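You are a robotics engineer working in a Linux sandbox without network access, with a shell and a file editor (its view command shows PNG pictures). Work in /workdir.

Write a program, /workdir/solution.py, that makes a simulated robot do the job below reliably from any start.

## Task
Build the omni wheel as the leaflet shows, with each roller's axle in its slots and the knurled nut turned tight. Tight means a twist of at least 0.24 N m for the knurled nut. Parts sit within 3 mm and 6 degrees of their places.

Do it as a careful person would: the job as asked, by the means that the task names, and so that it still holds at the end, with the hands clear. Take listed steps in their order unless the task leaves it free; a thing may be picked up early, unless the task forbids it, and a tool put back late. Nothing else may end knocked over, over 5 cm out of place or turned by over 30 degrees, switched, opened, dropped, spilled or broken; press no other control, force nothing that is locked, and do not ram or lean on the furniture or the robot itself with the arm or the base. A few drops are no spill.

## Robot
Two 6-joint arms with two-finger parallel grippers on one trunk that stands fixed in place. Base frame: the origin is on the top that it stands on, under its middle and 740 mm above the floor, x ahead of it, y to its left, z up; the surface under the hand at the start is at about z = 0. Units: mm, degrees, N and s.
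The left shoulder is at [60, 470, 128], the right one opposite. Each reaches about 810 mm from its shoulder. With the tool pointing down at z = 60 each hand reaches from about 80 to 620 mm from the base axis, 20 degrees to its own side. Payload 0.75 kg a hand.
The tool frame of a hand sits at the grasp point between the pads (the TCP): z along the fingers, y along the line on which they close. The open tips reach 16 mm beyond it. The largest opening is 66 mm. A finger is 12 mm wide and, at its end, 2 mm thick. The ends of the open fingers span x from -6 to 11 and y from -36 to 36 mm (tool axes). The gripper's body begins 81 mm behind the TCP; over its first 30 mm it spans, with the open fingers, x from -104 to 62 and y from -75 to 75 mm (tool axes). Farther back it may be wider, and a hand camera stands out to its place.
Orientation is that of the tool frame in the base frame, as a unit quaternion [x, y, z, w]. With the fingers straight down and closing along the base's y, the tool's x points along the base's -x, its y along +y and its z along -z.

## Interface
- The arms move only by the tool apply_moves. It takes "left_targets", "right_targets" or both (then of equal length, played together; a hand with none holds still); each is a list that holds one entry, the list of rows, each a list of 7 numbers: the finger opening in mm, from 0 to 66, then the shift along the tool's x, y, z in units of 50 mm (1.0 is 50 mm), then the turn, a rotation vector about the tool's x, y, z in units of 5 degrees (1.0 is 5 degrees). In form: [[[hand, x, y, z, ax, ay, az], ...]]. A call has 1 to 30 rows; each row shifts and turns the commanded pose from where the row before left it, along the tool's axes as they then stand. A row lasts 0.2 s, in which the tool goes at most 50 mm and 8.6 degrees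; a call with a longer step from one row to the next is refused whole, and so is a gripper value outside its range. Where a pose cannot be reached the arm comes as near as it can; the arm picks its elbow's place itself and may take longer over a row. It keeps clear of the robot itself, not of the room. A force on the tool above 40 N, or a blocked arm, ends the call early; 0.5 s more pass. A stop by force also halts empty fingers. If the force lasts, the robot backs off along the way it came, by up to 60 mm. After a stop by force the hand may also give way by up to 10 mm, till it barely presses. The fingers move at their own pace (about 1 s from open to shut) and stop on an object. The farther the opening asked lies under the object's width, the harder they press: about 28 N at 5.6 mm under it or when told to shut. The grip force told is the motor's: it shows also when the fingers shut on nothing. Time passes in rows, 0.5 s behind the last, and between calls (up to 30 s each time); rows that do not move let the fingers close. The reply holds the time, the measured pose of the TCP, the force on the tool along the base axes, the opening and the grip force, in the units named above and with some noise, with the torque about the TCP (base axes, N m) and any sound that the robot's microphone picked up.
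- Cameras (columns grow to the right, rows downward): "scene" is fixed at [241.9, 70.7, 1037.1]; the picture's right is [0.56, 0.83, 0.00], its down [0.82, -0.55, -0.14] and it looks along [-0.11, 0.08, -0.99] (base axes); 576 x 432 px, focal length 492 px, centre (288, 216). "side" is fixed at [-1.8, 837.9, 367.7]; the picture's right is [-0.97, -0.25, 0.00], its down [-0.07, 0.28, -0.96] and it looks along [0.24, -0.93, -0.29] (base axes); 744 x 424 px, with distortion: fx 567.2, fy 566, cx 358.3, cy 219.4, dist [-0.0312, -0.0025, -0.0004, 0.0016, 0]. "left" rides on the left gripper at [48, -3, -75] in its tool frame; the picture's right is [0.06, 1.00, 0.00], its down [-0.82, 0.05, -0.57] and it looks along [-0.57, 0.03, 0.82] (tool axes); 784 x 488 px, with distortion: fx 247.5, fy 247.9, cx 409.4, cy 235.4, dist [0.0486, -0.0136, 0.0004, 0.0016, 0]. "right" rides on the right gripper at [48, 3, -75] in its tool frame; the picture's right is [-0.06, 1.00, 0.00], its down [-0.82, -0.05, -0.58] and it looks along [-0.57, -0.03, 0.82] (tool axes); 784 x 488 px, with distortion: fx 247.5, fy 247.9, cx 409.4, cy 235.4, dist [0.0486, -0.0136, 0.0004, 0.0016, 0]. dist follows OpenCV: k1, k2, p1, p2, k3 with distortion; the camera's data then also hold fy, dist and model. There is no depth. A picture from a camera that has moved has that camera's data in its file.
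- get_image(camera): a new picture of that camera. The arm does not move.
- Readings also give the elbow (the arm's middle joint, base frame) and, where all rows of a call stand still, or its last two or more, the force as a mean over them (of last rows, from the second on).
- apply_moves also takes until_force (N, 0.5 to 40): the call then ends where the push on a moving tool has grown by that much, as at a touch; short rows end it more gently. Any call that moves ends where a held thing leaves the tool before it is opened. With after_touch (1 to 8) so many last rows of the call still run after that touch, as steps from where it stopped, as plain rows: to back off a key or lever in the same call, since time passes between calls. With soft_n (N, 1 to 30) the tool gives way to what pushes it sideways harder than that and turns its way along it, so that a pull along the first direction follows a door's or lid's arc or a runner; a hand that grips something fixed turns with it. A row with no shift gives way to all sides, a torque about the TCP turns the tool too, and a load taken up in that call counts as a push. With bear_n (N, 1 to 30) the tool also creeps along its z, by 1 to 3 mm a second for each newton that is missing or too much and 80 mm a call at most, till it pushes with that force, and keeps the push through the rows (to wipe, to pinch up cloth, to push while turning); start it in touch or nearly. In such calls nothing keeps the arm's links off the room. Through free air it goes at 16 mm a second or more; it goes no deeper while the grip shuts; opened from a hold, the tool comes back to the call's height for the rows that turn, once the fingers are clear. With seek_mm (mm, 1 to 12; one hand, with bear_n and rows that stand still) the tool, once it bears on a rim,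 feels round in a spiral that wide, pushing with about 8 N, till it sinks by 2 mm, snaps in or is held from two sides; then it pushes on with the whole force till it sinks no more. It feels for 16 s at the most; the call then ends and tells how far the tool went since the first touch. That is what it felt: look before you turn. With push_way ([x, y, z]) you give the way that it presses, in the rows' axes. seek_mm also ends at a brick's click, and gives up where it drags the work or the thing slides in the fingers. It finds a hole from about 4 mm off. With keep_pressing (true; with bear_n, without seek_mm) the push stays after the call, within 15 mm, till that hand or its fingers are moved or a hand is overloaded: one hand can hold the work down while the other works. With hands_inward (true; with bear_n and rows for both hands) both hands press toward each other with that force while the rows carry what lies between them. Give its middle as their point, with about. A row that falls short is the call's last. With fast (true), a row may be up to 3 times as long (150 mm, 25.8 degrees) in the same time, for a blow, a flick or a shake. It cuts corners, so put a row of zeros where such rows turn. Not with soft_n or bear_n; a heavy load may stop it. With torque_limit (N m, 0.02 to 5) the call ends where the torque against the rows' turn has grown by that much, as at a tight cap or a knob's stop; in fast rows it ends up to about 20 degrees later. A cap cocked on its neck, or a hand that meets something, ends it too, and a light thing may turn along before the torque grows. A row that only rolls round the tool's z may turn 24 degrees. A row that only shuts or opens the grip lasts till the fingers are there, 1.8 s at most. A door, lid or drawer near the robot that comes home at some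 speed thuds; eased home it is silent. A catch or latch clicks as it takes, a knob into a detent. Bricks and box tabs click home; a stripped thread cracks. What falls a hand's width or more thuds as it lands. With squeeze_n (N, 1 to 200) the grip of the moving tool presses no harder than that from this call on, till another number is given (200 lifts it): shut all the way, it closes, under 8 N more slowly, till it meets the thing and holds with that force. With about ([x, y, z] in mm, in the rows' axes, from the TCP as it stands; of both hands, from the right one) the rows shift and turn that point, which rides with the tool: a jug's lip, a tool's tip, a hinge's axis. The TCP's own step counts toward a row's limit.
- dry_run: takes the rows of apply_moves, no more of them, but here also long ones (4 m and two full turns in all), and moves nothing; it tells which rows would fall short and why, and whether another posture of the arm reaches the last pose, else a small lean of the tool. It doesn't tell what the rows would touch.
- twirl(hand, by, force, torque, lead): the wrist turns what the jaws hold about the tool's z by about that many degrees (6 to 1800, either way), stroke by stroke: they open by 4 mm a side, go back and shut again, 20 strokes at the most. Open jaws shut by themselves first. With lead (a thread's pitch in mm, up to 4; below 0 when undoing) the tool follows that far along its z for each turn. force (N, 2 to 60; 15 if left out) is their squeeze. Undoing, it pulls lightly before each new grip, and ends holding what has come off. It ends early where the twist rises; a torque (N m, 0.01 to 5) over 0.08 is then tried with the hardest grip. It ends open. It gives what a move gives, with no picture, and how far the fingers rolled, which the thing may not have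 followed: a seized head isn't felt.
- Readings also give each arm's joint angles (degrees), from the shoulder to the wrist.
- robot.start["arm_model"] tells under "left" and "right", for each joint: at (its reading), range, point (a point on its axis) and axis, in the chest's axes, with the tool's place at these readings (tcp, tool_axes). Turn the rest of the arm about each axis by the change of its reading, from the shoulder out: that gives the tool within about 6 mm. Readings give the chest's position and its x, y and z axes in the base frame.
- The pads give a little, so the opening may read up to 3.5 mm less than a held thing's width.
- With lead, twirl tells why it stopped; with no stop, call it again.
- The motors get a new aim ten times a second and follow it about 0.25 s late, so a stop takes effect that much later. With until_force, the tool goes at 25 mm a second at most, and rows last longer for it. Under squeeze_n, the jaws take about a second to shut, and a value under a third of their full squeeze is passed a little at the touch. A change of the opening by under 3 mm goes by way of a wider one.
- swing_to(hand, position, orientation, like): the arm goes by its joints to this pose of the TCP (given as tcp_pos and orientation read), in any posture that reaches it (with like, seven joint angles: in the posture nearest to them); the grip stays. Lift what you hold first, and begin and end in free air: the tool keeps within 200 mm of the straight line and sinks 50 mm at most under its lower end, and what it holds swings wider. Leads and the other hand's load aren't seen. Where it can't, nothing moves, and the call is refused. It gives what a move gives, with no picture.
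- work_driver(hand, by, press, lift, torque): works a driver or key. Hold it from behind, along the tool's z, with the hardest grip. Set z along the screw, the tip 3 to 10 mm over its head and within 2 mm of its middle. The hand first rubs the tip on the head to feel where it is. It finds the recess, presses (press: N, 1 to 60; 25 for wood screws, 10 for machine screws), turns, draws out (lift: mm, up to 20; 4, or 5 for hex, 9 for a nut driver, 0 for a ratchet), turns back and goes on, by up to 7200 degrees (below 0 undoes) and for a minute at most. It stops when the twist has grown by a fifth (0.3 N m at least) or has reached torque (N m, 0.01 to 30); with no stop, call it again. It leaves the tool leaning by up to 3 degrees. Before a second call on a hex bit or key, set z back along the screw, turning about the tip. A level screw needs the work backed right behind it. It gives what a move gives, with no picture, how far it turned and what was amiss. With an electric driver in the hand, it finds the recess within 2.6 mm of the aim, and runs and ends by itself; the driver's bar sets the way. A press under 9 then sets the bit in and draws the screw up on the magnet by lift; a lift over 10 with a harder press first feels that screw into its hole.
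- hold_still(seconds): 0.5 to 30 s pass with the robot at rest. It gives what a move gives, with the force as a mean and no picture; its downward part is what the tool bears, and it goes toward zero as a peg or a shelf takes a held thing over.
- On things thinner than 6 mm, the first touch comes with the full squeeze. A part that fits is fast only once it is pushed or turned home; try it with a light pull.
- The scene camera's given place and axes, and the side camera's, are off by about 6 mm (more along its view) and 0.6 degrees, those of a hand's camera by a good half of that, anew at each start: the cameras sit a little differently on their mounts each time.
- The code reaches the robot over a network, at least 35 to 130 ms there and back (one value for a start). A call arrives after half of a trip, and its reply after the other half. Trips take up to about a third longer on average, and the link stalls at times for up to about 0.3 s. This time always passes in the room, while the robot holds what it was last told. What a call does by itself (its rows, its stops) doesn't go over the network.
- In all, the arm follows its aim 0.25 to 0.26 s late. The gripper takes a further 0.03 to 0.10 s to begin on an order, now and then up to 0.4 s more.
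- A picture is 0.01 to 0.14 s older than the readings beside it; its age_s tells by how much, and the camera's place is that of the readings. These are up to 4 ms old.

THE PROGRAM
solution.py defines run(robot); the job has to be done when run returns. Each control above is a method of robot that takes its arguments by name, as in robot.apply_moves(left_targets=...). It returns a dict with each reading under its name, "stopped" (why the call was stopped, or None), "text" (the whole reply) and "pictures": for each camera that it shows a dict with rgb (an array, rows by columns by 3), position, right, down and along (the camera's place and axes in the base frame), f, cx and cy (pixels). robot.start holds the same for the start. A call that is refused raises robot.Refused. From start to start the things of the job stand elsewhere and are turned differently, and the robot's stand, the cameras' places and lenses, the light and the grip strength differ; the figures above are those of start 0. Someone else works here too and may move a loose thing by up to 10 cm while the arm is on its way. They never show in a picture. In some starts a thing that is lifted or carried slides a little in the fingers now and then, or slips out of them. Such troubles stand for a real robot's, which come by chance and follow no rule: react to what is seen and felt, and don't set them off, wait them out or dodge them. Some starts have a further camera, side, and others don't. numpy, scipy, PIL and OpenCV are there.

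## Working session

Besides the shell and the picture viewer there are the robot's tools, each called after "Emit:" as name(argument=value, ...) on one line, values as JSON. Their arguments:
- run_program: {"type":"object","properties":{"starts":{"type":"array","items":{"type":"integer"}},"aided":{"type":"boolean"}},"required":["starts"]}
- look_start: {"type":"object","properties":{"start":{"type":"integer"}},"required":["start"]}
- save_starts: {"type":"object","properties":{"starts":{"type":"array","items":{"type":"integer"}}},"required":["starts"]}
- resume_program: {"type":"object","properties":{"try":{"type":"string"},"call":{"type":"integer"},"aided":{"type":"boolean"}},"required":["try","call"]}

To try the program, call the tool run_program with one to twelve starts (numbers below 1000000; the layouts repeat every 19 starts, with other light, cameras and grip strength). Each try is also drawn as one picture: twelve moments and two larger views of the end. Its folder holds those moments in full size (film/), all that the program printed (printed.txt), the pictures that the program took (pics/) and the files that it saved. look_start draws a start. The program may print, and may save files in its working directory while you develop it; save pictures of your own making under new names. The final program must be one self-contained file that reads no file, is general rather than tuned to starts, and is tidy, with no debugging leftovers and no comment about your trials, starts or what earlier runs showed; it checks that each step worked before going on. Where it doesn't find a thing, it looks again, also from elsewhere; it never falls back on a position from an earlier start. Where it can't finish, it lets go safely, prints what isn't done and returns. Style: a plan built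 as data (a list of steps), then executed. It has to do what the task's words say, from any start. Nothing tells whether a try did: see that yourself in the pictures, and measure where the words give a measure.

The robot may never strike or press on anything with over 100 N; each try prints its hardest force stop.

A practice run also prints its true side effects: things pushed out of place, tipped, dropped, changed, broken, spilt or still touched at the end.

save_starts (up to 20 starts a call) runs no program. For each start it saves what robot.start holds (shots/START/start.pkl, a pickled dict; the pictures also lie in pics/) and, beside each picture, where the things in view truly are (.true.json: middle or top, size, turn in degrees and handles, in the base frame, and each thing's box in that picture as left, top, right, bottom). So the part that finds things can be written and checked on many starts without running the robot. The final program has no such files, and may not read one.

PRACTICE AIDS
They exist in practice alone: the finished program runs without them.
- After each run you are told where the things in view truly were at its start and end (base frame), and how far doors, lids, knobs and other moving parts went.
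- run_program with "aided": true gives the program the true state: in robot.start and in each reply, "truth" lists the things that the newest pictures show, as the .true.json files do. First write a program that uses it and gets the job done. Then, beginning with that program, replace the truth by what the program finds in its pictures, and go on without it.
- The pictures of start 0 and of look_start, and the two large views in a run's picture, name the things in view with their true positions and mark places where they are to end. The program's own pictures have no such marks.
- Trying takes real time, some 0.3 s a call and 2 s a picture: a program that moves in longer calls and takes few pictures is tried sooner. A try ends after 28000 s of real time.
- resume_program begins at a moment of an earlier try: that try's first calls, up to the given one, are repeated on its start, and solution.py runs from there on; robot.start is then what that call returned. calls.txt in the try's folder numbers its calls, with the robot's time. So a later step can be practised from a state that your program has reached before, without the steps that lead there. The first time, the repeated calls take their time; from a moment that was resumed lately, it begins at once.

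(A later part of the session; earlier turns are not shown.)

```bash
cd /workdir && cat src/a_geometry.py src/b_vision.py
```

```text
"""Builds the omni wheel of the leaflet: lower hub, six rollers, upper hub, knurled nut.

The arms' readings are some millimetres and degrees off, so every part is placed by sight:
shape models are fitted to the hand cameras' pictures, which gives each part's pose relative
to the fingers.  Lengths are in mm, angles in degrees, poses are 4 x 4 matrices.
"""
import itertools
import math
from collections import Counter, namedtuple
from contextlib import contextmanager, suppress

import cv2
import numpy as np
from scipy.optimize import least_squares
from scipy.spatial.transform import Rotation

# ---------------------------------------------------------------------------- poses

UP = np.array([0.0, 0.0, 1.0])
DOWN = np.diag([-1.0, 1.0, -1.0])


def rx(deg):
    c, s = math.cos(math.radians(deg)), math.sin(math.radians(deg))
    return np.array([[1, 0, 0], [0, c, -s], [0, s, c]])


def ry(deg):
    c, s = math.cos(math.radians(deg)), math.sin(math.radians(deg))
    return np.array([[c, 0, s], [0, 1, 0], [-s, 0, c]])


def rz(deg):
    c, s = math.cos(math.radians(deg)), math.sin(math.radians(deg))
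    return np.array([[c, -s, 0], [s, c, 0], [0, 0, 1]])


def pose(turn=None, place=(0, 0, 0)):
    T = np.eye(4)
    if turn is not None:
        T[:3, :3] = turn
    T[:3, 3] = place
    return T


def shift(x=0.0, y=0.0, z=0.0):
    return pose(None, (x, y, z))


def inv(T):
    return pose(T[:3, :3].T, -T[:3, :3].T @ T[:3, 3])


def carry(T, points):
    return np.asarray(points) @ T[:3, :3].T + T[:3, 3]


def from_six(v):
    """Pose from a shift and a rotation vector."""
    return pose(Rotation.from_rotvec(v[3:6], degrees=True).as_matrix(), v[:3])


def to_six(T):
    return np.r_[T[:3, 3], Rotation.from_matrix(T[:3, :3]).as_rotvec(degrees=True)]


def norm(v):
    return float(np.linalg.norm(v))


def wrap(deg, period=360.0):
    return (deg + period / 2) % period - period / 2


def heading(T):
    return math.degrees(math.atan2(T[1, 0], T[0, 0]))


def tilt(T):
    return math.degrees(math.acos(min(1.0, abs(T[2, 2]))))


def flat(T, z=0.0):
    """The pose laid level at height z."""
    return pose(rz(heading(T)), (T[0, 3], T[1, 3], z))


def apart(A, B):
    """Distance between two poses as seen from above."""
    return norm(A[:2, 3] - B[:2, 3])


def turn_between(A, B):
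    return norm(to_six(inv(A) @ B)[3:])


def ramp(values, low, high):
    return np.clip((values - low) / (high - low), 0, 1).astype(np.float32)


# ---------------------------------------------------------------------------- kinematics

SIGN = {"left": -1.0, "right": 1.0}
UPPER_ARM, ELBOW_CRANK = math.hypot(60, 300), math.degrees(math.atan2(60, 300))
FOREARM, HAND = 300.0, 199.8
JOINT_LOW = np.array([-165.0, -100.0, 40.0, -70.0, 14.0, -160.0])
JOINT_HIGH = np.array([165.0, 66.0, 171.0, 70.0, 120.0, 160.0])


def shoulder(side):
    return np.array([60.0, -470.0 * SIGN[side], 128.0])


def forward(side, q):
    """Tool pose for six joint angles."""
    s = SIGN[side]
    swing = rz(s * q[0])
    elbow = shoulder(side) + swing @ ry(q[1] + ELBOW_CRANK)[:, 2] * UPPER_ARM
    fore = swing @ ry(q[1] + q[2])
    turn = fore @ rz(s * q[3]) @ ry(q[4]) @ rz(s * q[5])
    return pose(turn, elbow + fore[:, 2] * FOREARM + turn[:, 2] * HAND)


def inverse(side, T):
    """Joint angles (elbow up) for a tool pose; beyond reach the arm comes out stretched."""
    s = SIGN[side]
    w = T[:3, 3] - T[:3, 2] * HAND - shoulder(side)
    swing = math.degrees(math.atan2(w[1], w[0]))
    c = float(np.clip((w @ w - UPPER_ARM ** 2 - FOREARM ** 2) / (2 * UPPER_ARM * FOREARM), -1, 1))
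    bend = math.acos(c)
    lean = math.atan2(math.hypot(w[0], w[1]), w[2]) - math.atan2(FOREARM * math.sin(bend), UPPER_ARM + FOREARM * c)
    lift, elbow = math.degrees(lean) - ELBOW_CRANK, math.degrees(bend) + ELBOW_CRANK
    M = (rz(swing) @ ry(lift + elbow)).T @ T[:3, :3]
    wrist = np.degrees([s * math.atan2(M[1, 2], M[0, 2]), math.acos(np.clip(M[2, 2], -1, 1)),
                        s * math.atan2(M[2, 1], -M[2, 0])])
    return np.r_[s * swing, lift, elbow, wrist]


def reaches(side, T, spare=0.0):
    q = inverse(side, T)
    return bool((q > JOINT_LOW + spare).all() and (q < JOINT_HIGH - spare).all())


def to_polar(side, T):
    """A pose as swing and radius about the shoulder, height, two leans and the hand's roll."""
    x, y = T[:2, 3] - shoulder(side)[:2]
    swing = math.degrees(math.atan2(y, x))
    turn = Rotation.from_matrix((rz(swing) @ DOWN).T @ T[:3, :3]).as_euler("XYZ", degrees=True)
    return np.r_[swing, math.hypot(x, y), T[2, 3], turn]


def from_polar(side, polar):
    swing, radius, z, a, b, roll = polar
    place = shoulder(side) * [1, 1, 0] + rz(swing) @ [radius, 0, z]
    return pose(rz(swing) @ DOWN @ rx(a) @ ry(b) @ rz(roll), place)


# ---------------------------------------------------------------------------- pictures

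def sample(image, uv):
    uv = np.asarray(uv, np.float32)
    return cv2.remap(image, uv[..., 0], uv[..., 1], cv2.INTER_LINEAR, borderMode=cv2.BORDER_REPLICATE)


def disc(size):
    return cv2.getStructuringElement(cv2.MORPH_ELLIPSE, (size, size))


class Picture:
    """A picture with its lens, its camera's pose and a map for each colour of the job."""

    def __init__(self, data, camera=None):
        self.image = data["rgb"].astype(np.float32)
        self.size = np.array(self.image.shape[1::-1])
        self.focal = np.array([data["f"], data.get("fy", data["f"])])
        self.centre = np.array([data["cx"], data["cy"]])
        self.lens = np.array(data.get("dist", np.zeros(5)), float)
        if camera is None:
            axes = np.array([data["right"], data["down"], data["along"]]).T
            camera = pose(Rotation.from_matrix(axes).as_matrix(), data["position"])
        self.camera = camera
        self.hidden = np.zeros(self.image.shape[:2], np.uint8)
        smooth = cv2.GaussianBlur(self.image, (0, 0), 0.7)
        pixels = smooth[::4, ::4].reshape(-1, 3)
        level = pixels.mean(1)
        grey = (level > 0.55 * np.percentile(level, 90)) & (np.ptp(pixels, axis=1) < 0.3 * level)
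        balanced = smooth / np.median(pixels[grey] if grey.any() else pixels + 1, 0)
        red, green, blue = np.log(balanced + 0.05).transpose(2, 0, 1)
        light = balanced.max(2).astype(np.float32)
        colour = ramp(np.abs(blue - red), 0.2, 0.5)
        warm, yellow = ramp(red - blue, 0.25, 0.75), ramp((green - blue) / np.maximum(red - blue, 0.1), 0.62, 0.7)
        dark = ramp(light, 0.68, 0.48)
        self.maps = {"blue": ramp(blue - red, 0.08, 0.38), "orange": warm * (1 - yellow), "yellow": warm * yellow,
                     "black": dark * (1 - colour), "light": light,
                     "cream": ramp((red + green) / 2 - blue, 0.03, 0.09) * (1 - warm) * (1 - dark)}
        self.blackness = (-2.0 * np.log(light + 0.05) - colour).astype(np.float32)

    def pixel(self, points):
        """Pixels of points given in the camera's frame."""
        depth = np.maximum(points[..., 2], 1.0)
        x, y = points[..., 0] / depth, points[..., 1] / depth
        r2 = x * x + y * y
        k1, k2, p1, p2, k3 = self.lens
        r = np.minimum(r2, 4.0)
        gain = 1 + r * (k1 + r * (k2 + r * k3))
        return np.stack([x * gain + 2 * p1 * x * y + p2 * (r2 + 2 * x * x),
                         y * gain + 2 * p2 * x * y + p1 * (r2 + 2 * y * y)], -1) * self.focal + self.centre

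    def project(self, points):
        """Pixels of points in the room, and whether each lies in the picture."""
        local = carry(inv(self.camera), points)
        uv = self.pixel(local)
        return uv, (uv >= 0).all(-1) & (uv <= self.size - 1).all(-1) & (local[..., 2] > 5)

    def at(self, points, *names):
        """Whether a grid of points in the room is in free view, and these maps' values there."""
        uv, seen = self.project(points)
        seen &= sample(self.hidden, uv) == 0
        return [seen] + [sample(self.maps[name], uv) * seen for name in names]

    def hide(self, shape, T, margin=1):
        """Leaves out of all fits what the shape covers at the pose T."""
        self.hidden |= cv2.dilate(shape.mask(self, inv(self.camera) @ T), np.ones((2 * margin + 1,) * 2, np.uint8))


# ---------------------------------------------------------------------------- shapes

class Loft:
    """A solid spanned by rings of equally many corners, each running counter-clockwise."""

    def __init__(self, rings):
        self.corners = V = np.asarray(rings, float)
        W = np.roll(V, -1, 1)
        self.normals = np.cross(W[1:] - V[:-1], V[1:] - W[:-1])
        self.middles = (V[1:] + V[:-1] + W[1:] + W[:-1]) / 4
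        self.caps = [-np.cross(V[0], W[0]).sum(0), np.cross(V[-1], W[-1]).sum(0)]

    def moved(self, T):
        return Loft(carry(T, self.corners))

    def facing(self, eye):
        return np.einsum("ijk,ijk->ij", self.normals, eye - self.middles) > 0

    def rim(self, eye):
        """Both ends of the edges that part faces turned to the eye from faces turned away."""
        V, front = self.corners, self.facing(eye)
        count = V.shape[1]
        caps = [np.full(count, normal @ (eye - V[i, 0]) > 0) for normal, i in zip(self.caps, (0, -1))]
        bands = np.vstack([caps[0], front, caps[1]])
        i, j = np.nonzero(bands[1:] != bands[:-1])
        k, m = np.nonzero(front != np.roll(front, 1, 1))
        a, b = np.vstack([V[i, j], V[k + 1, m]]), np.vstack([V[i, (j + 1) % count], V[k, m]])
        keep = np.r_[bands[1:][i, j], front[k, m]][:, None]
        return np.where(keep, a, b), np.where(keep, b, a)

    def paint(self, picture, T, mask):
        uv = np.round(np.clip(picture.pixel(carry(T, self.corners)), -3000, 3000) * 16).astype(np.int32)
        nxt = np.roll(uv, -1, 1)
        for quad in np.stack([uv[:-1], nxt[:-1], nxt[1:], uv[1:]], 2)[self.facing(inv(T)[:3, 3])]:
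            cv2.fillConvexPoly(mask, quad, 1, cv2.LINE_8, 4)
        for cap in (uv[0], uv[-1]):
            cv2.fillPoly(mask, [cap], 1, cv2.LINE_8, 4)


def ring(xy, z):
    return np.c_[xy, np.full(len(xy), z)]


def prism(xy, low, high):
    return Loft([ring(xy, low), ring(xy, high)])


def circle(radius, count=36, start=0.0):
    angles = np.radians(start + np.arange(count) * 360.0 / count)
    return radius * np.c_[np.cos(angles), np.sin(angles)]


def oblong(x, y):
    return np.array([[-x, -y], [x, -y], [x, y], [-x, y]], float)


def star(half_gap):
    """Outline of a hub from one side of the gap that opens along +x."""
    half = np.array(half_gap, float)
    start = math.asin(half[-1, 1] / HUB_RADIUS)
    angles = np.linspace(start, math.pi / 3 - start, 6)
    sector = np.vstack([half[::-1] * [1, -1], half, HUB_RADIUS * np.c_[np.cos(angles), np.sin(angles)]])
    return np.vstack([sector @ rz(60 * k)[:2, :2].T for k in range(6)])


class Shape:
    """The solids whose outline is fitted, further ones that only hide it, and its colour."""

    def __init__(self, colour, solids, others=()):
        self.colour, self.solids, self.others = colour, list(solids), list(others)

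    def mask(self, picture, T):
        """Pixels covered by the shape at the pose T in the camera's frame."""
        mask = np.zeros(picture.size[::-1], np.uint8)
        for solid in self.solids + self.others:
            solid.paint(picture, T, mask)
        return mask


HUB_RADIUS, BOSS_RADIUS, NUT_RADIUS, NUT_HEIGHT, ROLLER_RADIUS, SLOT_RADIUS = 61.0, 22.0, 17.0, 15.0, 11.5, 52.0
# Heights in the built wheel: the axles, the undersides of the upper hub and of the nut, the bolt's end.
AXLE_HEIGHT, UPPER_SEAT, NUT_SEAT, BOLT_TOP = 12.0, 16.0, 36.0, 46.0
GAP = [(25.0, 8.52), (38.5, 15.83)]
SLOT = [(49.6, 15.83), (49.6, 22.7), (54.4, 22.7), (54.4, 15.83)]
ALONG_X = pose(np.array([[0.0, 0, 1], [1, 0, 0], [0, 1, 0]]))

LOWER_HUB = Shape("blue", [prism(star(GAP), 0, 10), prism(star(GAP + SLOT), 10, 14.6)],
                  [prism(circle(14, 6, 30), 14, 23), prism(circle(6.3, 16), 23, BOLT_TOP)])
UPPER_HUB = Shape("orange", [prism(star(GAP), 0, 8.0), prism(circle(BOSS_RADIUS, 48), 8.0, 18.8)])
NUT = Shape("yellow", [Loft([ring(circle(NUT_RADIUS - bevel, 48), z)
                             for bevel, z in ((1, 0), (0, 1), (0, NUT_HEIGHT - 1), (1, NUT_HEIGHT))])])
ROLLER = Shape("black", [Loft([ring(circle(ROLLER_RADIUS - 1.8 * t * t, 40), 15 * t)
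                               for t in np.linspace(-1, 1, 7)]).moved(ALONG_X)],
               [prism(circle(2.4, 12), -22, 22).moved(ALONG_X)])
HOLDER = Shape("cream", [prism(oblong(64, 66), 0, 5)], [prism(oblong(52, 54), 5, 21)])
SHEET = pose(np.array([[0.0, 0, -1], [-1, 0, 0], [0, 1, 0]]) @ rx(-28))
LEAFLET = Shape("cream", [prism(oblong(214, 153) + [0, 149], -2, 0).moved(SHEET)])
TIP = 16.0


def slot(k):
    """Where the k-th roller belongs, in the lower hub's frame."""
    return pose(rz(60 * k)) @ pose(rz(90), (SLOT_RADIUS, 0, AXLE_HEIGHT))


def with_rollers(shape, slots, z=0.0):
    """The shape, whose underside lies z above the lower hub's, as hidden by the rollers in these slots."""
    body = Loft([ring(circle(radius, 12), x) for x, radius in ((-16, 10.6), (0, 12.5), (16, 10.6))])
    seats = [shift(z=-z) @ slot(k) @ ALONG_X for k in slots]
    return Shape(shape.colour, shape.solids, shape.others + [body.moved(T) for T in seats])


WHEEL = with_rollers(UPPER_HUB, range(6), UPPER_SEAT)


def fingers(opening):
    """The fingers in the tool's frame; only their ends have a true outline."""
    tip = TIP, [(-1.93, 0), (8, 0), (8, 1.67), (-1.93, 1.67)]
    middle = -20, [(-14.7, 3.46), (12, 3.46), (15.22, 17.24), (-6.7, 17.24)]
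    root = -52, [(-28, 4), (17, 4), (22, 34), (-28, 34)]
    carriage = [(-36, 14), (21.5, 14), (21.5, 44), (-36, 44)]

    def lofts(*sections):
        return [Loft([ring((np.array(xy) + [0, opening / 2])[::side] * [1, side], z) for z, xy in sections])
                for side in (1, -1)]

    return Shape("black", lofts(middle, tip), lofts(root, middle) + lofts((-68, carriage), (-36, carriage)))


# ---------------------------------------------------------------------------- fitting shapes to pictures

def outline(picture, T, shape, spacing=2.5):
    """Points of the shape's visible outline, with their pixels and outward directions."""
    a, b = (np.vstack(part) for part in zip(*(solid.rim(inv(T)[:3, 3]) for solid in shape.solids)))
    length = np.linalg.norm(picture.pixel(carry(T, a)) - picture.pixel(carry(T, b)), axis=1)
    ends = np.cumsum(np.minimum(length, 150.0))
    marks = np.arange(spacing / 2, ends[-1], spacing)
    edge = np.searchsorted(ends, marks)
    points = b[edge] + (a - b)[edge] * ((ends[edge] - marks) / np.minimum(length[edge], 150.0))[:, None]
    uv = picture.pixel(carry(T, points))
    along = picture.pixel(carry(T, points + 0.01 * (b - a)[edge])) - uv
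    out = along[:, ::-1] * [-1, 1] / (np.linalg.norm(along, axis=1, keepdims=True) + 1e-12)

    def covered(mask, distance):
        at = np.clip(np.round(uv + distance * out).astype(int), 0, picture.size - 1)
        return mask[at[:, 1], at[:, 0]] > 0

    own = shape.mask(picture, T)
    keep = (uv > 4).all(1) & (uv < picture.size - 5).all(1) & ~covered(own, 1.8) & ~covered(own, 3.5)
    keep &= ~(covered(picture.hidden, -2.5) | covered(picture.hidden, 0) | covered(picture.hidden, 2.5))
    return points[keep], uv[keep], out[keep]


def find_edges(picture, colour, uv, out, reach):
    """How far along each direction the colour ends, and whether it was seen to end."""
    steps = np.arange(-reach - 3, reach + 3.01, 0.5)
    grid = uv[:, None] + steps[None, :, None] * out[:, None]
    across = (out[:, ::-1] * [-1, 1])[:, None]
    rgb = sum(sample(picture.image, grid + k * across) for k in (-1, 0, 1)) / 3
    slope = np.pad(np.linalg.norm(rgb[:, 2:] - rgb[:, :-2], axis=2), ((0, 0), (1, 1)))
    inside = sample(picture.maps[colour], grid)
    level = sample(picture.blackness, grid) if colour == "black" else inside
    drop = np.pad(np.minimum(level[:, :-8] - level[:, 8:], 1) * (inside[:, :-8] > 0.45), ((0, 0), (4, 4)))
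    peak = (slope >= np.roll(slope, 1, 1)) & (slope > np.roll(slope, -1, 1)) & (drop > 0.4)
    score = peak * drop * np.sqrt(np.minimum(slope, 25)) * np.exp(-0.5 * (steps / (0.8 * reach)) ** 2)
    rows, best = np.arange(len(uv)), score.argmax(1).clip(1, len(steps) - 2)
    before, top, after = (slope[rows, best + k] for k in (-1, 0, 1))
    return steps[best] + 0.25 * (before - after) / np.minimum(before - 2 * top + after, -1e-6), score[rows, best] > 0


class Fit:
    """A shape's pose in the room; how many outline points agree, what share they are, how sure the pose is."""

    def __init__(self, T, count=0, share=0.0, spread=None):
        self.pose, self.count, self.share = T, count, share
        self.spread = np.full(6, np.inf) if spread is None else spread

    def good(self, count, share):
        return self.count >= count and self.share >= share


def fit_shape(picture, shape, guess, doubt, reaches=(10, 7, 4, 3, 2), prior=None):
    """Moves the shape from the guess till its outline lies on the picture's edges.

    doubt: how far the shape may lie from the prior (else the guess), along and about its own axes.
    """
    T = inv(picture.camera) @ guess
    anchor = inv(inv(picture.camera) @ (guess if prior is None else prior))
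    stiffness = 1 / np.asarray(doubt, float) ** 2
    for reach in reaches:
        points, uv, out = outline(picture, T, shape)
        total = len(points)
        if total < 8:
            return Fit(guess)
        offset, seen = find_edges(picture, shape.colour, uv, out, reach)
        if seen.sum() < 8:
            return Fit(guess)
        points, edges, out = points[seen], (uv + out * offset[:, None])[seen], out[seen]
        noise = max(reach / 5, 0.4)
        for _ in range(4):
            uv = picture.pixel(carry(T, points))
            miss = ((edges - uv) * out).sum(1)
            J = np.stack([((picture.pixel(carry(T @ probe, points)) - uv) * out).sum(1) for probe in PROBES], 1) * 100
            weight = 1 / (noise * (1 + (miss / (1.5 * noise)) ** 2)) ** 2
            H = J.T @ (J * weight[:, None]) + np.diag(stiffness)
            T = T @ from_six(np.linalg.solve(H, J.T @ (weight * miss) - stiffness * to_six(anchor @ T)))
    count = int((np.abs(miss) < 0.9).sum())
    return Fit(picture.camera @ T, count, count / total, np.sqrt(np.diag(np.linalg.inv(H))))


PROBES = [from_six(0.01 * axis) for axis in np.eye(6)]


def fit_near(picture, shape, guess, doubt, slack):
    """Fits an outline that lies within slack of the guess; from afar, height and tilt are taken as guessed."""
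    distance = norm(picture.camera[:3, 3] - guess[:3, 3])
    if distance > 450:
        doubt = np.array(doubt) * [1, 1, 0, 0, 0, 1] + 0.01
    reach = float(np.clip(slack * picture.focal[0] / distance, 3, 14))
    return fit_shape(picture, shape, guess, doubt, np.round(np.geomspace(reach, 2, 2 + int(reach ** 0.5))))


def best_guess(picture, shape, guess, others):
    """Of the poses `others`, all near the guess, the one whose outline best parts the colour from the rest."""
    points, _, out = outline(picture, inv(picture.camera) @ guess, shape, 4.0)
    if not len(points):
        return guess
    uv = picture.project(np.stack([carry(T, points) for T in others]))[0]
    colour = picture.maps[shape.colour]
    return others[int((sample(colour, uv - 2.5 * out) - sample(colour, uv + 2.5 * out)).sum(1).argmax())]
```

```bash
cd /workdir && cat src/c_search.py src/d_room.py
```

```text
# ---------------------------------------------------------------------------- finding things

CELL = 2.0
TABLE_MIDDLE, TABLE_REACH = (260.0, 0.0), 460.0
# The leaflet's figures: place on the sheet, half width, half height, colour.
FIGURES = [(-136, 198, 54, 46, "blue"), (138, 207, 42, 36, "orange"), (-136, 42, 58, 30, "orange"),
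           (0, 73, 60, 50, "orange"), (138, 66, 52, 52, "orange")]


def floor_grid(middle, reach, z, cell=CELL):
    span = np.arange(-int(reach / cell), int(reach / cell) + 1) * cell
    x, y = np.meshgrid(middle[0] + span, middle[1] + span)
    return np.stack([x, y, np.full_like(x, z)], -1)


def filled(corners, half, cell=CELL):
    """A polygon as a square mask with its origin in the middle."""
    mask = np.zeros((2 * half + 1,) * 2, np.uint8)
    return cv2.fillPoly(mask, [np.round((corners / cell + half) * 16).astype(np.int32)], 1, cv2.LINE_8, 4)


def match_outline(picture, colour, corners, z, yaws, middle, reach):
    """Level pose and score (1 at best) of the outline that fits the colour best within reach of middle."""
    half = int(np.linalg.norm(corners, axis=1).max() / CELL) + 5
    floor = floor_grid(middle, reach + half * CELL, z)
    seen, top, black = picture.at(floor, colour, "black")
    rest = (1 - top) * (1 - 0.7 * black) * seen
    best = (None, -np.inf)
    for yaw in yaws:
        turned = (corners @ rz(yaw)[:2, :2].T).astype(np.float32)
        inner = filled(turned, half)
        outer = cv2.dilate(filled(cv2.convexHull(turned), half), disc(9)) > cv2.dilate(inner, disc(3))
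        score = (cv2.matchTemplate(top - 0.5 * rest, inner.astype(np.float32), cv2.TM_CCORR)
                 - cv2.matchTemplate(top, outer.astype(np.float32), cv2.TM_CCORR)) / inner.sum()
        _, value, _, (i, j) = cv2.minMaxLoc(score)
        if value > best[1]:
            best = (pose(rz(yaw), floor[j + half, i + half] * [1, 1, 0]), value)
    return best


def find_hub(picture, shape, middle, reach, z=0.0):
    """Fit of a hub whose underside lies about z above the table."""
    top = z + shape.solids[0].corners[-1, 0, 2]
    guess, score = match_outline(picture, shape.colour, star(GAP), top, range(0, 60, 4), middle, reach)
    if score < 0.2:
        return None
    fit = fit_near(picture, shape, shift(z=z) @ guess, (15, 15, 15, 6, 6, 6), 9)
    return fit if fit.good(30, 0.5) else None


def find_holder(picture, middle, reach):
    """Fit of the roller holder, with its x along the rails."""
    guess, score = match_outline(picture, "cream", oblong(65, 65), 5, range(0, 90, 5), middle, reach)
    if score < 0.3:
        return None
    seen, light = picture.at(carry(guess, floor_grid((0, 0), 48, 12, 1.0)), "light")
    across, along = (np.abs(np.diff(cv2.medianBlur(light, 3), axis=axis))[~np.diff(seen, axis=axis)].sum()
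                     for axis in (0, 1))
    fit = fit_near(picture, HOLDER, guess @ pose(rz(0 if across > along else 90)), (6, 6, 3, 0.5, 0.5, 4), 7)
    return fit if fit.good(30, 0.45) else None


def lumps(mask, floor, least):
    """Middles of the mask's lumps that are at least so wide, widest first."""
    depth = cv2.GaussianBlur(cv2.distanceTransform(mask.astype(np.uint8), cv2.DIST_L2, 5), (0, 0), 1.5) * CELL
    places = []
    while depth.max() > least / 2 and len(places) < 40:
        j, i = np.unravel_index(depth.argmax(), depth.shape)
        places.append(floor[j, i])
        cv2.circle(depth, (int(i), int(j)), int(20 / CELL), 0, -1)
    return places


def wide_patches(mask, width):
    """The parts of a mask that span more than this width."""
    _, labels, stats, _ = cv2.connectedComponentsWithStats(mask.astype(np.uint8))
    return (stats[:, 2:4].max(1) * CELL > width)[labels] & mask


def find_rollers(picture, middle, reach):
    """Fits of the rollers within reach of middle, best first."""
    floor = floor_grid(middle, reach + 30, 13.0)
    seen, light, black = picture.at(floor, "light", "black")
    light[~seen] = np.median(light[seen]) if seen.any() else 1.0
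    dark = (light < 0.6 * cv2.morphologyEx(light, cv2.MORPH_CLOSE, disc(27))) & (black > 0.3)
    fits = [max((fit_near(picture, ROLLER, pose(rz(yaw), place), (8, 8, 4, 0.01, 4, 25), 5) for yaw in range(0, 180, 45)),
                key=lambda fit: fit.count) for place in lumps(dark & ~wide_patches(dark, 150), floor, 12)]
    kept = []
    for fit in sorted(fits, key=lambda fit: -fit.share):
        if fit.good(6, 0.5) and all(apart(fit.pose, other.pose) > 15 for other in kept):
            kept.append(fit)
    return kept


def find_nut(picture, middle, reach, z=0.0):
    """Fit of the nut, whose underside lies about z above the table."""
    floor = floor_grid(middle, reach + 60, z + NUT_HEIGHT / 2)
    yellow = picture.at(floor, "yellow")[1] > 0.4
    yellow = cv2.morphologyEx((yellow & ~wide_patches(yellow, 75)).astype(np.uint8), cv2.MORPH_CLOSE, disc(9))
    fits = [fit_near(picture, NUT, shift(x, y, z), (10, 10, 8, 2, 2, 0.01), 6) for x, y, _ in lumps(yellow, floor, 16)]
    return max((fit for fit in fits if fit.good(8, 0.45)), key=lambda fit: fit.share, default=None)


def find_bin(picture):
    """Points along the edge of the table's area that the yellow bin may stand on."""
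    reach = TABLE_REACH + 200
    floor = floor_grid(TABLE_MIDDLE, reach, 0.0)
    foot = picture.at(floor, "yellow")[1] > 0.4
    foot = cv2.morphologyEx(wide_patches(foot, 75).astype(np.uint8), cv2.MORPH_CLOSE, disc(25))
    seen, yellow, black = picture.at(floor_grid(TABLE_MIDDLE, reach, 60.0), "yellow", "black")
    area = cv2.morphologyEx(foot & (~seen | (yellow + black > 0.4)), cv2.MORPH_OPEN, disc(7))
    edges = cv2.findContours(area, cv2.RETR_EXTERNAL, cv2.CHAIN_APPROX_NONE)[0]
    return [floor[j, i, :2] for edge in edges for i, j in edge[::9, 0]]


def find_leaflet(picture):
    """Pose of the middle of the leaflet's foot, from the colours of its figures."""
    marks = []
    for u, v, wide, high, colour in FIGURES:
        marks += [(u + x * wide, v + y * high, colour) for radius in (0.35, 0.85) for x, y in circle(radius, 9)]
        marks += [(u + x * (wide + 10), v + y * (high + 10), "paper") for x, y in circle(1, 12)]
    points = carry(SHEET, [(u, v, 0) for u, v, _ in marks])
    inked = {name: cv2.GaussianBlur(picture.maps[name], (0, 0), 2.0) for name in ("blue", "orange")}
    inked["paper"] = -(inked["blue"] + inked["orange"])
    names = np.array([name for _, _, name in marks])

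    def best_around(x, y, yaw, spans, steps):
        best = (-np.inf,)
        places = floor_grid((x, y), spans[0], 0.0, steps[0]).reshape(-1, 1, 3)
        for turn in yaw + np.arange(-spans[1], spans[1] + 0.1, steps[1]):
            uv, seen = picture.project(places + points @ rz(turn).T)
            score = sum((sample(ink, uv[:, names == name]) * seen[:, names == name]).sum(1) for name, ink in inked.items())
            best = max(best, (score.max(), *places[score.argmax(), 0, :2], turn))
        return best

    score, x, y, yaw = best_around(*best_around(450, 0, 0, (250, 24), (10, 6))[1:], (12, 6), (2, 1.5))
    return pose(rz(yaw), (x, y, 0)) if score > 22 else None


# ---------------------------------------------------------------------------- keeping clear

def balls(points, radius):
    """Obstacles are heaps of balls: rows of x, y, z and radius."""
    return np.c_[np.reshape(points, (-1, 3)), np.full(np.size(points) // 3, radius)]


def rod(start, end, radius):
    return balls(np.linspace(start, end, math.ceil(1.5 * norm(np.subtract(end, start)) / radius) + 1), radius)


def drum(middle, radius, top, ball):
    xy = circle(radius - ball, math.ceil(6 * radius / ball)) + middle
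    return balls([ring(xy, z) for z in np.arange(top - ball, -ball, -1.3 * ball)], ball)


def slab(corners, top, ball):
    cell = ball / 2
    half = int(np.abs(corners).max() / cell) + 3
    inside = cv2.erode(filled(corners, half, cell), disc(5))[::2, ::2] > 0
    return balls(floor_grid((0, 0), (half + 0.5) * cell, top - ball, cell)[::2, ::2][inside], ball)


def placed(heap, T):
    return np.c_[carry(T, heap[:, :3]), heap[:, 3]]


def arm_base(side):
    x, y, _ = shoulder(side)
    return np.vstack([drum((x, y), 108, 11, 6), drum((x, y), 76, 86, 14), drum((x, y), 54, 184, 16),
                      placed(slab(oblong(66, 60), 56, 16), shift(x - 132, y))])


ROBOT_BALLS = np.vstack([drum((0, 0), 56, 54, 10), drum((0, 0), 51, 70, 10), drum((0, 0), 39, 108, 12),
                         rod((0, 0, 105), (-96, 0, 400), 24), arm_base("left"), arm_base("right")])
LEAFLET_BALLS = placed(balls([(u, v, -8) for u in np.linspace(-204, 204, 18) for v in np.linspace(5, 292, 13)], 20), SHEET)
HOLDER_BALLS = np.vstack([slab(oblong(64, 66), 5, 4)] + [
    heap for y in (-51, -12.5, 12.5, 51)
    for heap in (rod((-49, y, 14), (49, y, 14), 3.2), balls([(x, y, 18) for x in (-49, -38, -5.5, 5.5, 38, 49)], 3.6))])

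# A finger by sections along the tool's z (lowest x, highest x, thickness), and the boxes of the hand's body.
FINGER = {-68: (-36, 26, 44), -36: (-36, 22, 44), -20: (-15, 15.2, 17.3), TIP: (-2, 8, 1.7)}
HAND_BOXES = [((-34, 27), (0, 80), (-100, -66)), ((20, 63), (0, 16), (-88, -62)),
              ((-112, -25), (0, 26), (-138, -86)), ((-37, 37), (0, 37), (-245, -100))]
FAR = 30.0


def clearance(T, opening, obstacles, load=None):
    """Least gap, up to FAR, between obstacles and the hand at the pose T, with the kind of part that it holds."""
    x, y, z = carry(inv(T), obstacles[:, :3]).T
    near = (z - obstacles[:, 3] < 45 + FAR) & (np.hypot(x, y) - obstacles[:, 3] < 115 + FAR)
    x, y, z, radius = x[near], np.abs(y[near]), z[near], obstacles[near, 3]

    def beyond(values, span):
        return np.maximum(np.maximum(span[0] - values, values - span[1]), 0) ** 2

    low, high, thick = (np.interp(z, list(FINGER), column) for column in zip(*FINGER.values()))
    boxes = HAND_BOXES + [((low, high), (opening / 2, opening / 2 + thick), (min(FINGER), TIP))]
    squares = [beyond(x, box[0]) + beyond(y, box[1]) + beyond(z, box[2]) for box in boxes]
    if load:
        squares.append(beyond(np.hypot(x, y), (0, load.bulk[0])) + beyond(z, (0, load.bulk[1])))
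    return float(np.min(np.sqrt(np.min(squares, 0)) - radius, initial=FAR))


def lowest_tip(T, opening):
    return carry(T, [(x, y * (opening / 2 + 1.7), TIP) for x in (-2, 8) for y in (-1, 1)])[:, 2].min()


def leg(side, start, end):
    """Poses, one to a row, between two polar poses; it starts and ends gently."""
    change = np.abs(end - start)
    way = math.hypot(math.radians(change[0]) * max(start[1], end[1]), norm(change[1:3]))
    turn = math.hypot(abs(end[0] - start[0] - end[5] + start[5]), norm(change[3:5]))
    count = math.ceil(max(way / 42, turn / 7.8, change[0] / 8))
    steps = np.r_[0.4, np.ones(count), 0.6, 0.25]
    return [from_polar(side, start + (end - start) * part) for part in np.cumsum(steps) / steps.sum()]


def route(side, start, goal, gap):
    """Legs from start to goal that keep clear: directly, or else higher up and nearer the shoulder."""
    a, b = to_polar(side, start), to_polar(side, goal)
    wanted = min(14.0, gap(start) - 1.5, gap(goal) - 1.5)

    def via(polar, radius, z):
        return np.r_[polar[0], np.clip(polar[1], 200, radius), z, 0, 0, polar[5]]

    ways = [[a, b]] + [[a, via(a, radius, z), via(b, radius, z), b] for z in (max(a[2], b[2]), max(a[2], b[2], 210))
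                       for radius in (440, 330, 220)]
    best = (-np.inf, None)
    for way in ways:
        legs = [leg(side, p, q) for p, q in zip(way, way[1:]) if np.abs(q - p).max() > 0.5]
        least = min((gap(T) if reaches(side, T, -6) else -FAR for poses in legs for T in poses), default=FAR)
        if least >= wanted:
            return legs
        best = max(best, (least, legs), key=lambda entry: entry[0])
    if best[0] < min(wanted, 0) - 2:
        raise Setback("there is no clear way for the %s hand" % side)
    return best[1]


# ---------------------------------------------------------------------------- the parts and how they can be held

Hold = namedtuple("Hold", "cost tool opening width")
LEANS = {0: 0, 15: 4, -15: 4, 30: 5, -30: 5}
ANY_TURN = dict.fromkeys(range(0, 360, 15), 0)
PLAIN = 3.0
HOVER = 68.0


class Kind:
    """A kind of part.

    rest: height of its origin on the table; bulk: its radius and depth in the hand; floor: how low over its
    origin the fingertips may come; play: how it may move in the fingers, along and about its own axes.
    """

    def __init__(self, name, shape, heap, rest=0.0, bulk=None, floor=0.0, play=None, holds=()):
        self.name, self.shape, self.balls, self.rest, self.bulk = name, shape, heap, rest, bulk
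        self.floor, self.play, self.holds = floor, play, sorted(holds, key=lambda hold: hold.cost)


class Part:
    """A thing on the table and where it was last seen."""

    def __init__(self, kind, T):
        self.kind, self.pose = kind, T


def holds(middle, width, turns, openings, depths, places, leans=LEANS):
    """Tool poses in a part's frame; each choice is a table of values and what they cost.

    A hold that costs less than PLAIN is one from which the part can be built in directly.
    """
    return [Hold(turns[turn] + leans[lean] + openings[opening] + depths[depth] + places[place],
                 pose(rz(turn) @ DOWN @ ry(lean), (0, 0, middle)) @ shift(*place, depth - TIP), opening, width)
            for turn, lean, opening, depth, place in itertools.product(turns, leans, openings, depths, places)]


ROLLER_BALLS = np.vstack([balls([(x, 0, 0) for x in (-4, 0, 4)], 11.5), rod((-20, 0, 0), (20, 0, 0), 2.2),
                          placed(balls([ring(circle(7.2, 12), z) for z in (-12, -8, 8, 12)], 3.2), ALONG_X)])
A_ROLLER = Kind("roller", ROLLER, ROLLER_BALLS, ROLLER_RADIUS, (25, 21), -9.5, (3, 0.5, 3, 0.01, 5, 2),
                holds(0, 23, {0: 0, 180: 0, 15: 2, -15: 2, 165: 2, 195: 2}, {37: 0, 31: 0.6, 27: 1.6}, {8: 0, 4: 1.2},
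                      {(-3, 0): 0, (-3, 1): 0.4, (-3, -1): 0.4, (-7.5, 0): 3, (1.5, 0): 3})
                + holds(0, 44, {90: 4, 270: 4}, {56: 0, 50: 1}, {6.5: 0, 4: 1}, {(-3, 0): 0}))
A_LOWER_HUB = Kind("lower hub", with_rollers(LOWER_HUB, range(6)),
                   np.vstack([slab(star(GAP), 15, 3), balls((0, 0, 10), 14), rod((0, 0, 24), (0, 0, 40), 6.5)]),
                   0.0, (64, 42), 24, (3, 3, 2, 3, 3, 6), holds(36, 12, ANY_TURN, {32: 0}, {10: 0}, {(-2.5, 0): 0}, {0: 0}))
AN_UPPER_HUB = Kind("upper hub", UPPER_HUB, np.vstack([slab(star(GAP), 8.5, 3), slab(circle(BOSS_RADIUS), 19.5, 5)]),
                    0.0, (64, 27), 9.5, (3, 3, 2, 3, 3, 3),
                    holds(14, 44, ANY_TURN, {60: 0}, {3.5: 0, 1.5: 2}, {(-2.5, 0): 0}))
A_NUT = Kind("nut", NUT, drum((0, 0), NUT_RADIUS, NUT_HEIGHT, 6), 0.0, (18, 20), 2, (3, 3, 2, 0.3, 0.3, 0.01),
             holds(7.5, 34, ANY_TURN, {50: 0, 42: 1}, {4.5: 0, 2: 2}, {(-0.5, 0): 0}))
A_HOLDER = Kind("holder", HOLDER, HOLDER_BALLS)


def lying(kind, T, eye):
    """A part's pose as seen from the eye, laid on the table if it is about there."""
    if abs(T[2, 3] - kind.rest) > 3.5 or tilt(T) > 6:
        return T
    return pose(rz(heading(T)), eye + (T[:3, 3] - eye) * (kind.rest - eye[2]) / (T[2, 3] - eye[2]))
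```

```bash
cd /workdir && cat src/e_arm.py
```

```text
# ---------------------------------------------------------------------------- one arm

MOUNT = {"left": from_six([48.0, -3.1, -74.7, -28.1, -26.45, 83.6]),
         "right": from_six([48.0, 2.7, -74.0, -26.85, -28.53, 90.19])}
WIDE = 66.0
FINGERTIP = (8.0, 0.0, TIP)
# Per joint: the lead of the command at which it rests, the play of its friction, its give in degrees per N m.
LEAD_MIDDLE = np.array([0.0, -1.5, 0.0, 0.0, -0.1, 0.0])
LEAD_PLAY = np.array([0.18, 1.15, 0.3, 0.2, 0.25, 0.2])
GIVE = np.array([0.0, 0.36, 0.22, 0.0, 1.3, 0.0])
RESTING = np.array([0.03, 0.06, 0.05, 0.07, 0.07, 0.15])


class Setback(Exception):
    """A step did not go as meant."""


class Arm:
    """One arm with its hand camera.

    Poses given to it are true ones: the errors of the joints' readings (`offsets`) and of the
    camera's mount are learnt from pictures.  Friction holds each joint until its command leads
    it by some angle, so long moves add these angles and fine ones are corrected as they go.
    """

    def __init__(self, robot, side):
        self.robot, self.side = robot, side
        self.mount, self.mount_known = MOUNT[side], False
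        self.offsets = np.zeros(6)
        self.partner = self.load = self.held = None
        self.restart(robot.start)
        self.lost = True
        self.grip = min(self.opening, WIDE)

    def read(self, reply):
        """Takes the readings; the TCP's reading refines the coarser ones of the joints."""
        self.reply = reply
        self.told = pose(Rotation.from_quat(reply[self.side + "_orientation"]).as_matrix(),
                         reply[self.side + "_tcp_pos"])
        q = np.delete(np.array(reply[self.side + "_joint angles"], float), 2)
        self.q = q + np.linalg.pinv(self.slopes(q)) @ (self.told[:3, 3] - forward(self.side, q)[:3, 3])
        self.opening = reply[self.side + "_opening"]
        self.twist = -reply[self.side + "_ft_torque"][2] * self.told[2, 2]

    def slopes(self, q):
        """How far the TCP goes for a degree of each joint."""
        place = forward(self.side, q)[:3, 3]
        return np.stack([forward(self.side, q + 0.01 * e)[:3, 3] - place for e in np.eye(6)], 1) * 100

    def restart(self, reply):
        """After a stop the robot takes the measured pose as the commanded one."""
        self.read(reply)
        self.command, self.aim, self.lost = self.told, self.q, False

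    def resume(self):
        """Commands the pose the arm is in, so that the rows start from a known one again."""
        T, q = self.told, self.q
        try:
            self.read(self.robot.swing_to(hand=self.side, position=T[:3, 3].tolist(),
                                          orientation=Rotation.from_matrix(T[:3, :3]).as_quat().tolist(),
                                          like=list(self.reply[self.side + "_joint angles"])))
        except self.robot.Refused:
            pass
        self.command, self.aim, self.lost = T, q, False

    @property
    def pose(self):
        return forward(self.side, self.q + self.offsets)

    @property
    def roll(self):
        return to_polar(self.side, self.pose)[5]

    def in_step(self):
        """Whether the arm has followed its command."""
        return not self.lost and (np.abs(self.aim - self.q - LEAD_MIDDLE) - LEAD_PLAY).max() < 1.5

    def grips(self, width):
        return width - 5.5 < self.opening < width + 2.5

    def joints(self, T):
        return inverse(self.side, T) - self.offsets

    def leaning(self, place, lean):
        """Joint angles that put the shut fingers' end at a place, with the hand leaning in the arm's own plane."""
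        def angles(x):
            return np.array([x[0], x[1], x[2], 0, 180 - lean - x[1] - x[2], 0])

        return angles(least_squares(lambda x: carry(forward(self.side, angles(x) + self.offsets), FINGERTIP) - place,
                                    (55, 10, 115)).x)

    def look(self):
        data = self.robot.get_image(camera=self.side)["pictures"][self.side]
        picture = Picture(data, self.pose @ self.mount)
        picture.hide(fingers(self.opening), self.pose)
        return picture

    def rows(self, aims):
        """Rows that lead the commanded pose through these joint angles."""
        rows = []
        for aim in aims:
            start = self.command
            whole = to_six(inv(start) @ forward(self.side, aim))
            parts = max(1, math.ceil(norm(whole[:3]) / 48), math.ceil(norm(whole[3:]) / 8.4))
            for k in range(1, parts + 1):
                T = start @ from_six(whole * k / parts)
                step = to_six(inv(self.command) @ T)
                rows.append([float(self.grip)] + (step[:3] / 50).tolist() + (step[3:] / 5).tolist())
                self.command = T
            self.aim = np.array(aim)
        return rows

    def still(self, count=1):
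        return [[float(self.grip)] + [0.0] * 6 for _ in range(count)]

    def play(self, rows, **limits):
        """Sends rows and tells whether they ended at a torque limit; any other stop is a setback."""
        for i in range(0, len(rows), 30):
            self.read(self.robot.apply_moves(**{self.side + "_targets": [rows[i:i + 30]]}, **limits))
            self.lost |= "out of reach" in self.reply["text"]
            if self.reply["stopped"]:
                for arm in (self, self.partner):
                    arm.restart(self.reply)
                if limits and "torque" in self.reply["stopped"]:
                    return True
                raise Setback(self.reply["stopped"])
        return False

        self.grip = min(opening, WIDE)
        self.play(self.still())

    def let_go(self, wider):
        self.set_grip(self.opening + wider)
        self.load = self.held = None

    def follow(self, path, rest=0):
        """Moves through joint angles, one to a row, leading each joint by its friction."""
        path = np.vstack([self.q, path])
        lead, aims = self.aim - self.q, []
        for i in range(1, len(path)):
            ahead = path[min(i + 2, len(path) - 1)] - path[i - 1]
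            resting = np.clip(lead, LEAD_MIDDLE - LEAD_PLAY, LEAD_MIDDLE + LEAD_PLAY)
            wanted = np.where(np.abs(ahead) > RESTING, LEAD_MIDDLE + np.sign(ahead) * LEAD_PLAY, resting)
            if i == 1 and np.abs(wanted - lead).max() > 0.5:
                aims += [path[0] + lead + (wanted - lead) * part for part in (0.6, 0.9)]
            lead = wanted
            aims.append(path[i] + lead)
        self.play(self.rows(aims) + self.still(rest))

    def line(self, target, step):
        """Joint angles along the straight way to a pose."""
        start = self.pose
        whole = to_six(inv(start) @ target)
        count = max(1, math.ceil(norm(whole[:3]) / step), math.ceil(norm(whole[3:]) / min(step, 8.0)))
        return np.array([self.joints(start @ from_six(whole * k / count)) for k in range(1, count + 1)])

    def glide(self, target, step, rest=0):
        """A straight move."""
        self.follow(self.line(target, step), rest)

    def sweep(self, q):
        """A move by the joints."""
        self.follow(np.linspace(self.q, q, max(9, math.ceil(np.abs(q - self.q).max() / 5)))[1:])

    def creep(self, path):
        """A short move through joint angles that leaves the joints' leads as they are."""
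        self.play(self.rows(path + self.aim - self.q))

    def miss(self, target):
        """Where the TCP is in the target's frame."""
        return (inv(target) @ self.pose)[:3, 3]

    def nudge(self, target):
        """Adds to the command most of what is missing to the target, but never draws back."""
        error = to_six(inv(self.pose) @ target)
        error[2] = max(error[2], 0)
        error *= (0.7, 0.7, 1, 0.7, 0.7, 0.7) * (np.abs(error) > (0, 0, 0, 1.2, 1.2, 0.3))
        start, count = self.command, max(1, math.ceil(norm(error) / 2))
        self.play(self.rows([inverse(self.side, start @ from_six(error * k / count)) for k in range(1, count + 1)]))

    def descend(self, above, heights, gates=(), within=0.7):
        """Nudges down through the poses above(height), trying harder to hit those at the gates.

        Tells whether the hand got down to the last, or something is in its way.
        """
        lag = 0.0
        for height in heights:
            for _ in range(3):
                self.nudge(above(height))
                x, y, z = self.miss(above(height))
                lag = max(lag - z - 1, 0)
                if lag > 14:
                    return False
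                if not (height in gates and math.hypot(x, y) > within and z < 2 or height == heights[-1] and z < -1.2):
                    break
        return z > -2

    def back_off(self, slowly, then):
        """Draws the hand back along its fingers, first slowly."""
        start = self.pose
        self.glide(start @ shift(z=-slowly), 4)
        if not self.load:
            self.grip = WIDE
        self.glide(start @ shift(z=-slowly - then), 15, rest=1)

    def press(self, force):
        """Pushes down with so many newtons through the joints' give; with none, the arm just bears itself."""
        give = -force * GIVE * np.degrees(self.slopes(self.q)[2]) / 1000
        aim = self.q + LEAD_MIDDLE + give + np.clip(5 * give, -LEAD_PLAY, LEAD_PLAY)
        self.play(self.rows(np.linspace(self.aim, aim, 4)[1:]))

    def turn(self, by, step=24.0, rest=0, **limits):
        """Rolls the hand about its fingers, clockwise as seen from behind."""
        count = max(1, math.ceil(abs(by) / step))
        self.command = self.command @ pose(rz(by))
        self.aim = self.aim + [0, 0, 0, 0, 0, SIGN[self.side] * by]
        return self.play([[float(self.grip), 0, 0, 0, 0, 0, by / count / 5]] * count + self.still(rest), **limits)

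    def calibrate_mount(self):
        """Finds how the camera sits from the open fingers' ends."""
        picture, tool, shape = self.look(), self.pose, fingers(self.opening)
        picture.hidden[:] = 0
        picture.hide(Shape("black", shape.others), tool, 12)
        others = [tool @ pose(None, self.mount[:3, :3] @ (x, y, z)) for z in np.arange(-12, 12.1, 3)
                  for x in np.arange(-9, 9.1, 1) for y in np.arange(-9, 9.1, 1)]
        guess = best_guess(picture, shape, tool, others)
        fit = fit_shape(picture, shape, guess, (4, 4, 5, 0.3, 0.3, 0.3), (6, 4, 3, 2), tool)
        if fit.good(90, 0.7):
            self.mount, self.mount_known = inv(fit.pose) @ picture.camera, True


def calibrate_joints(arms, views):
    """Finds the joints' offsets from views (arm, readings, pose in the tool's frame) of one hub lying still.

    Returns the hub's pose; raises a setback where the views do not agree.
    """
    arm, q, seen = views[0]
    first = flat(forward(arm.side, q + arm.offsets) @ seen)

    def split(x):
        return dict(zip(arms, x[:12].reshape(2, 6))), first @ from_six([x[12], x[13], 0, 0, 0, x[14]])

    def misses(x):
        offsets, hub = split(x)
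        rows = np.array([to_six(inv(hub) @ like(forward(arm.side, q + offsets[arm]) @ seen, hub))
                         for arm, q, seen in views])
        return np.r_[(rows / (0.3, 0.3, 0.25, 0.6, 0.6, 0.15)).ravel(), x[:12] / np.tile((1, 0.7, 0.8, 3, 2, 3.5), 2)]

    solved = least_squares(misses, np.r_[arms[0].offsets, arms[1].offsets, 0, 0, 0])
    if np.abs(solved.fun).max() > 6:
        raise Setback("the views of the lower hub do not agree")
    offsets, hub = split(solved.x)
    for arm in arms:
        arm.offsets = offsets[arm]
    return hub


def like(hub, other):
    """A hub's pose, turned by whole sixths to lie nearest the other."""
    return max((hub @ pose(rz(60 * k)) for k in range(6)), key=lambda T: T[:3, 0] @ other[:3, 0])
```

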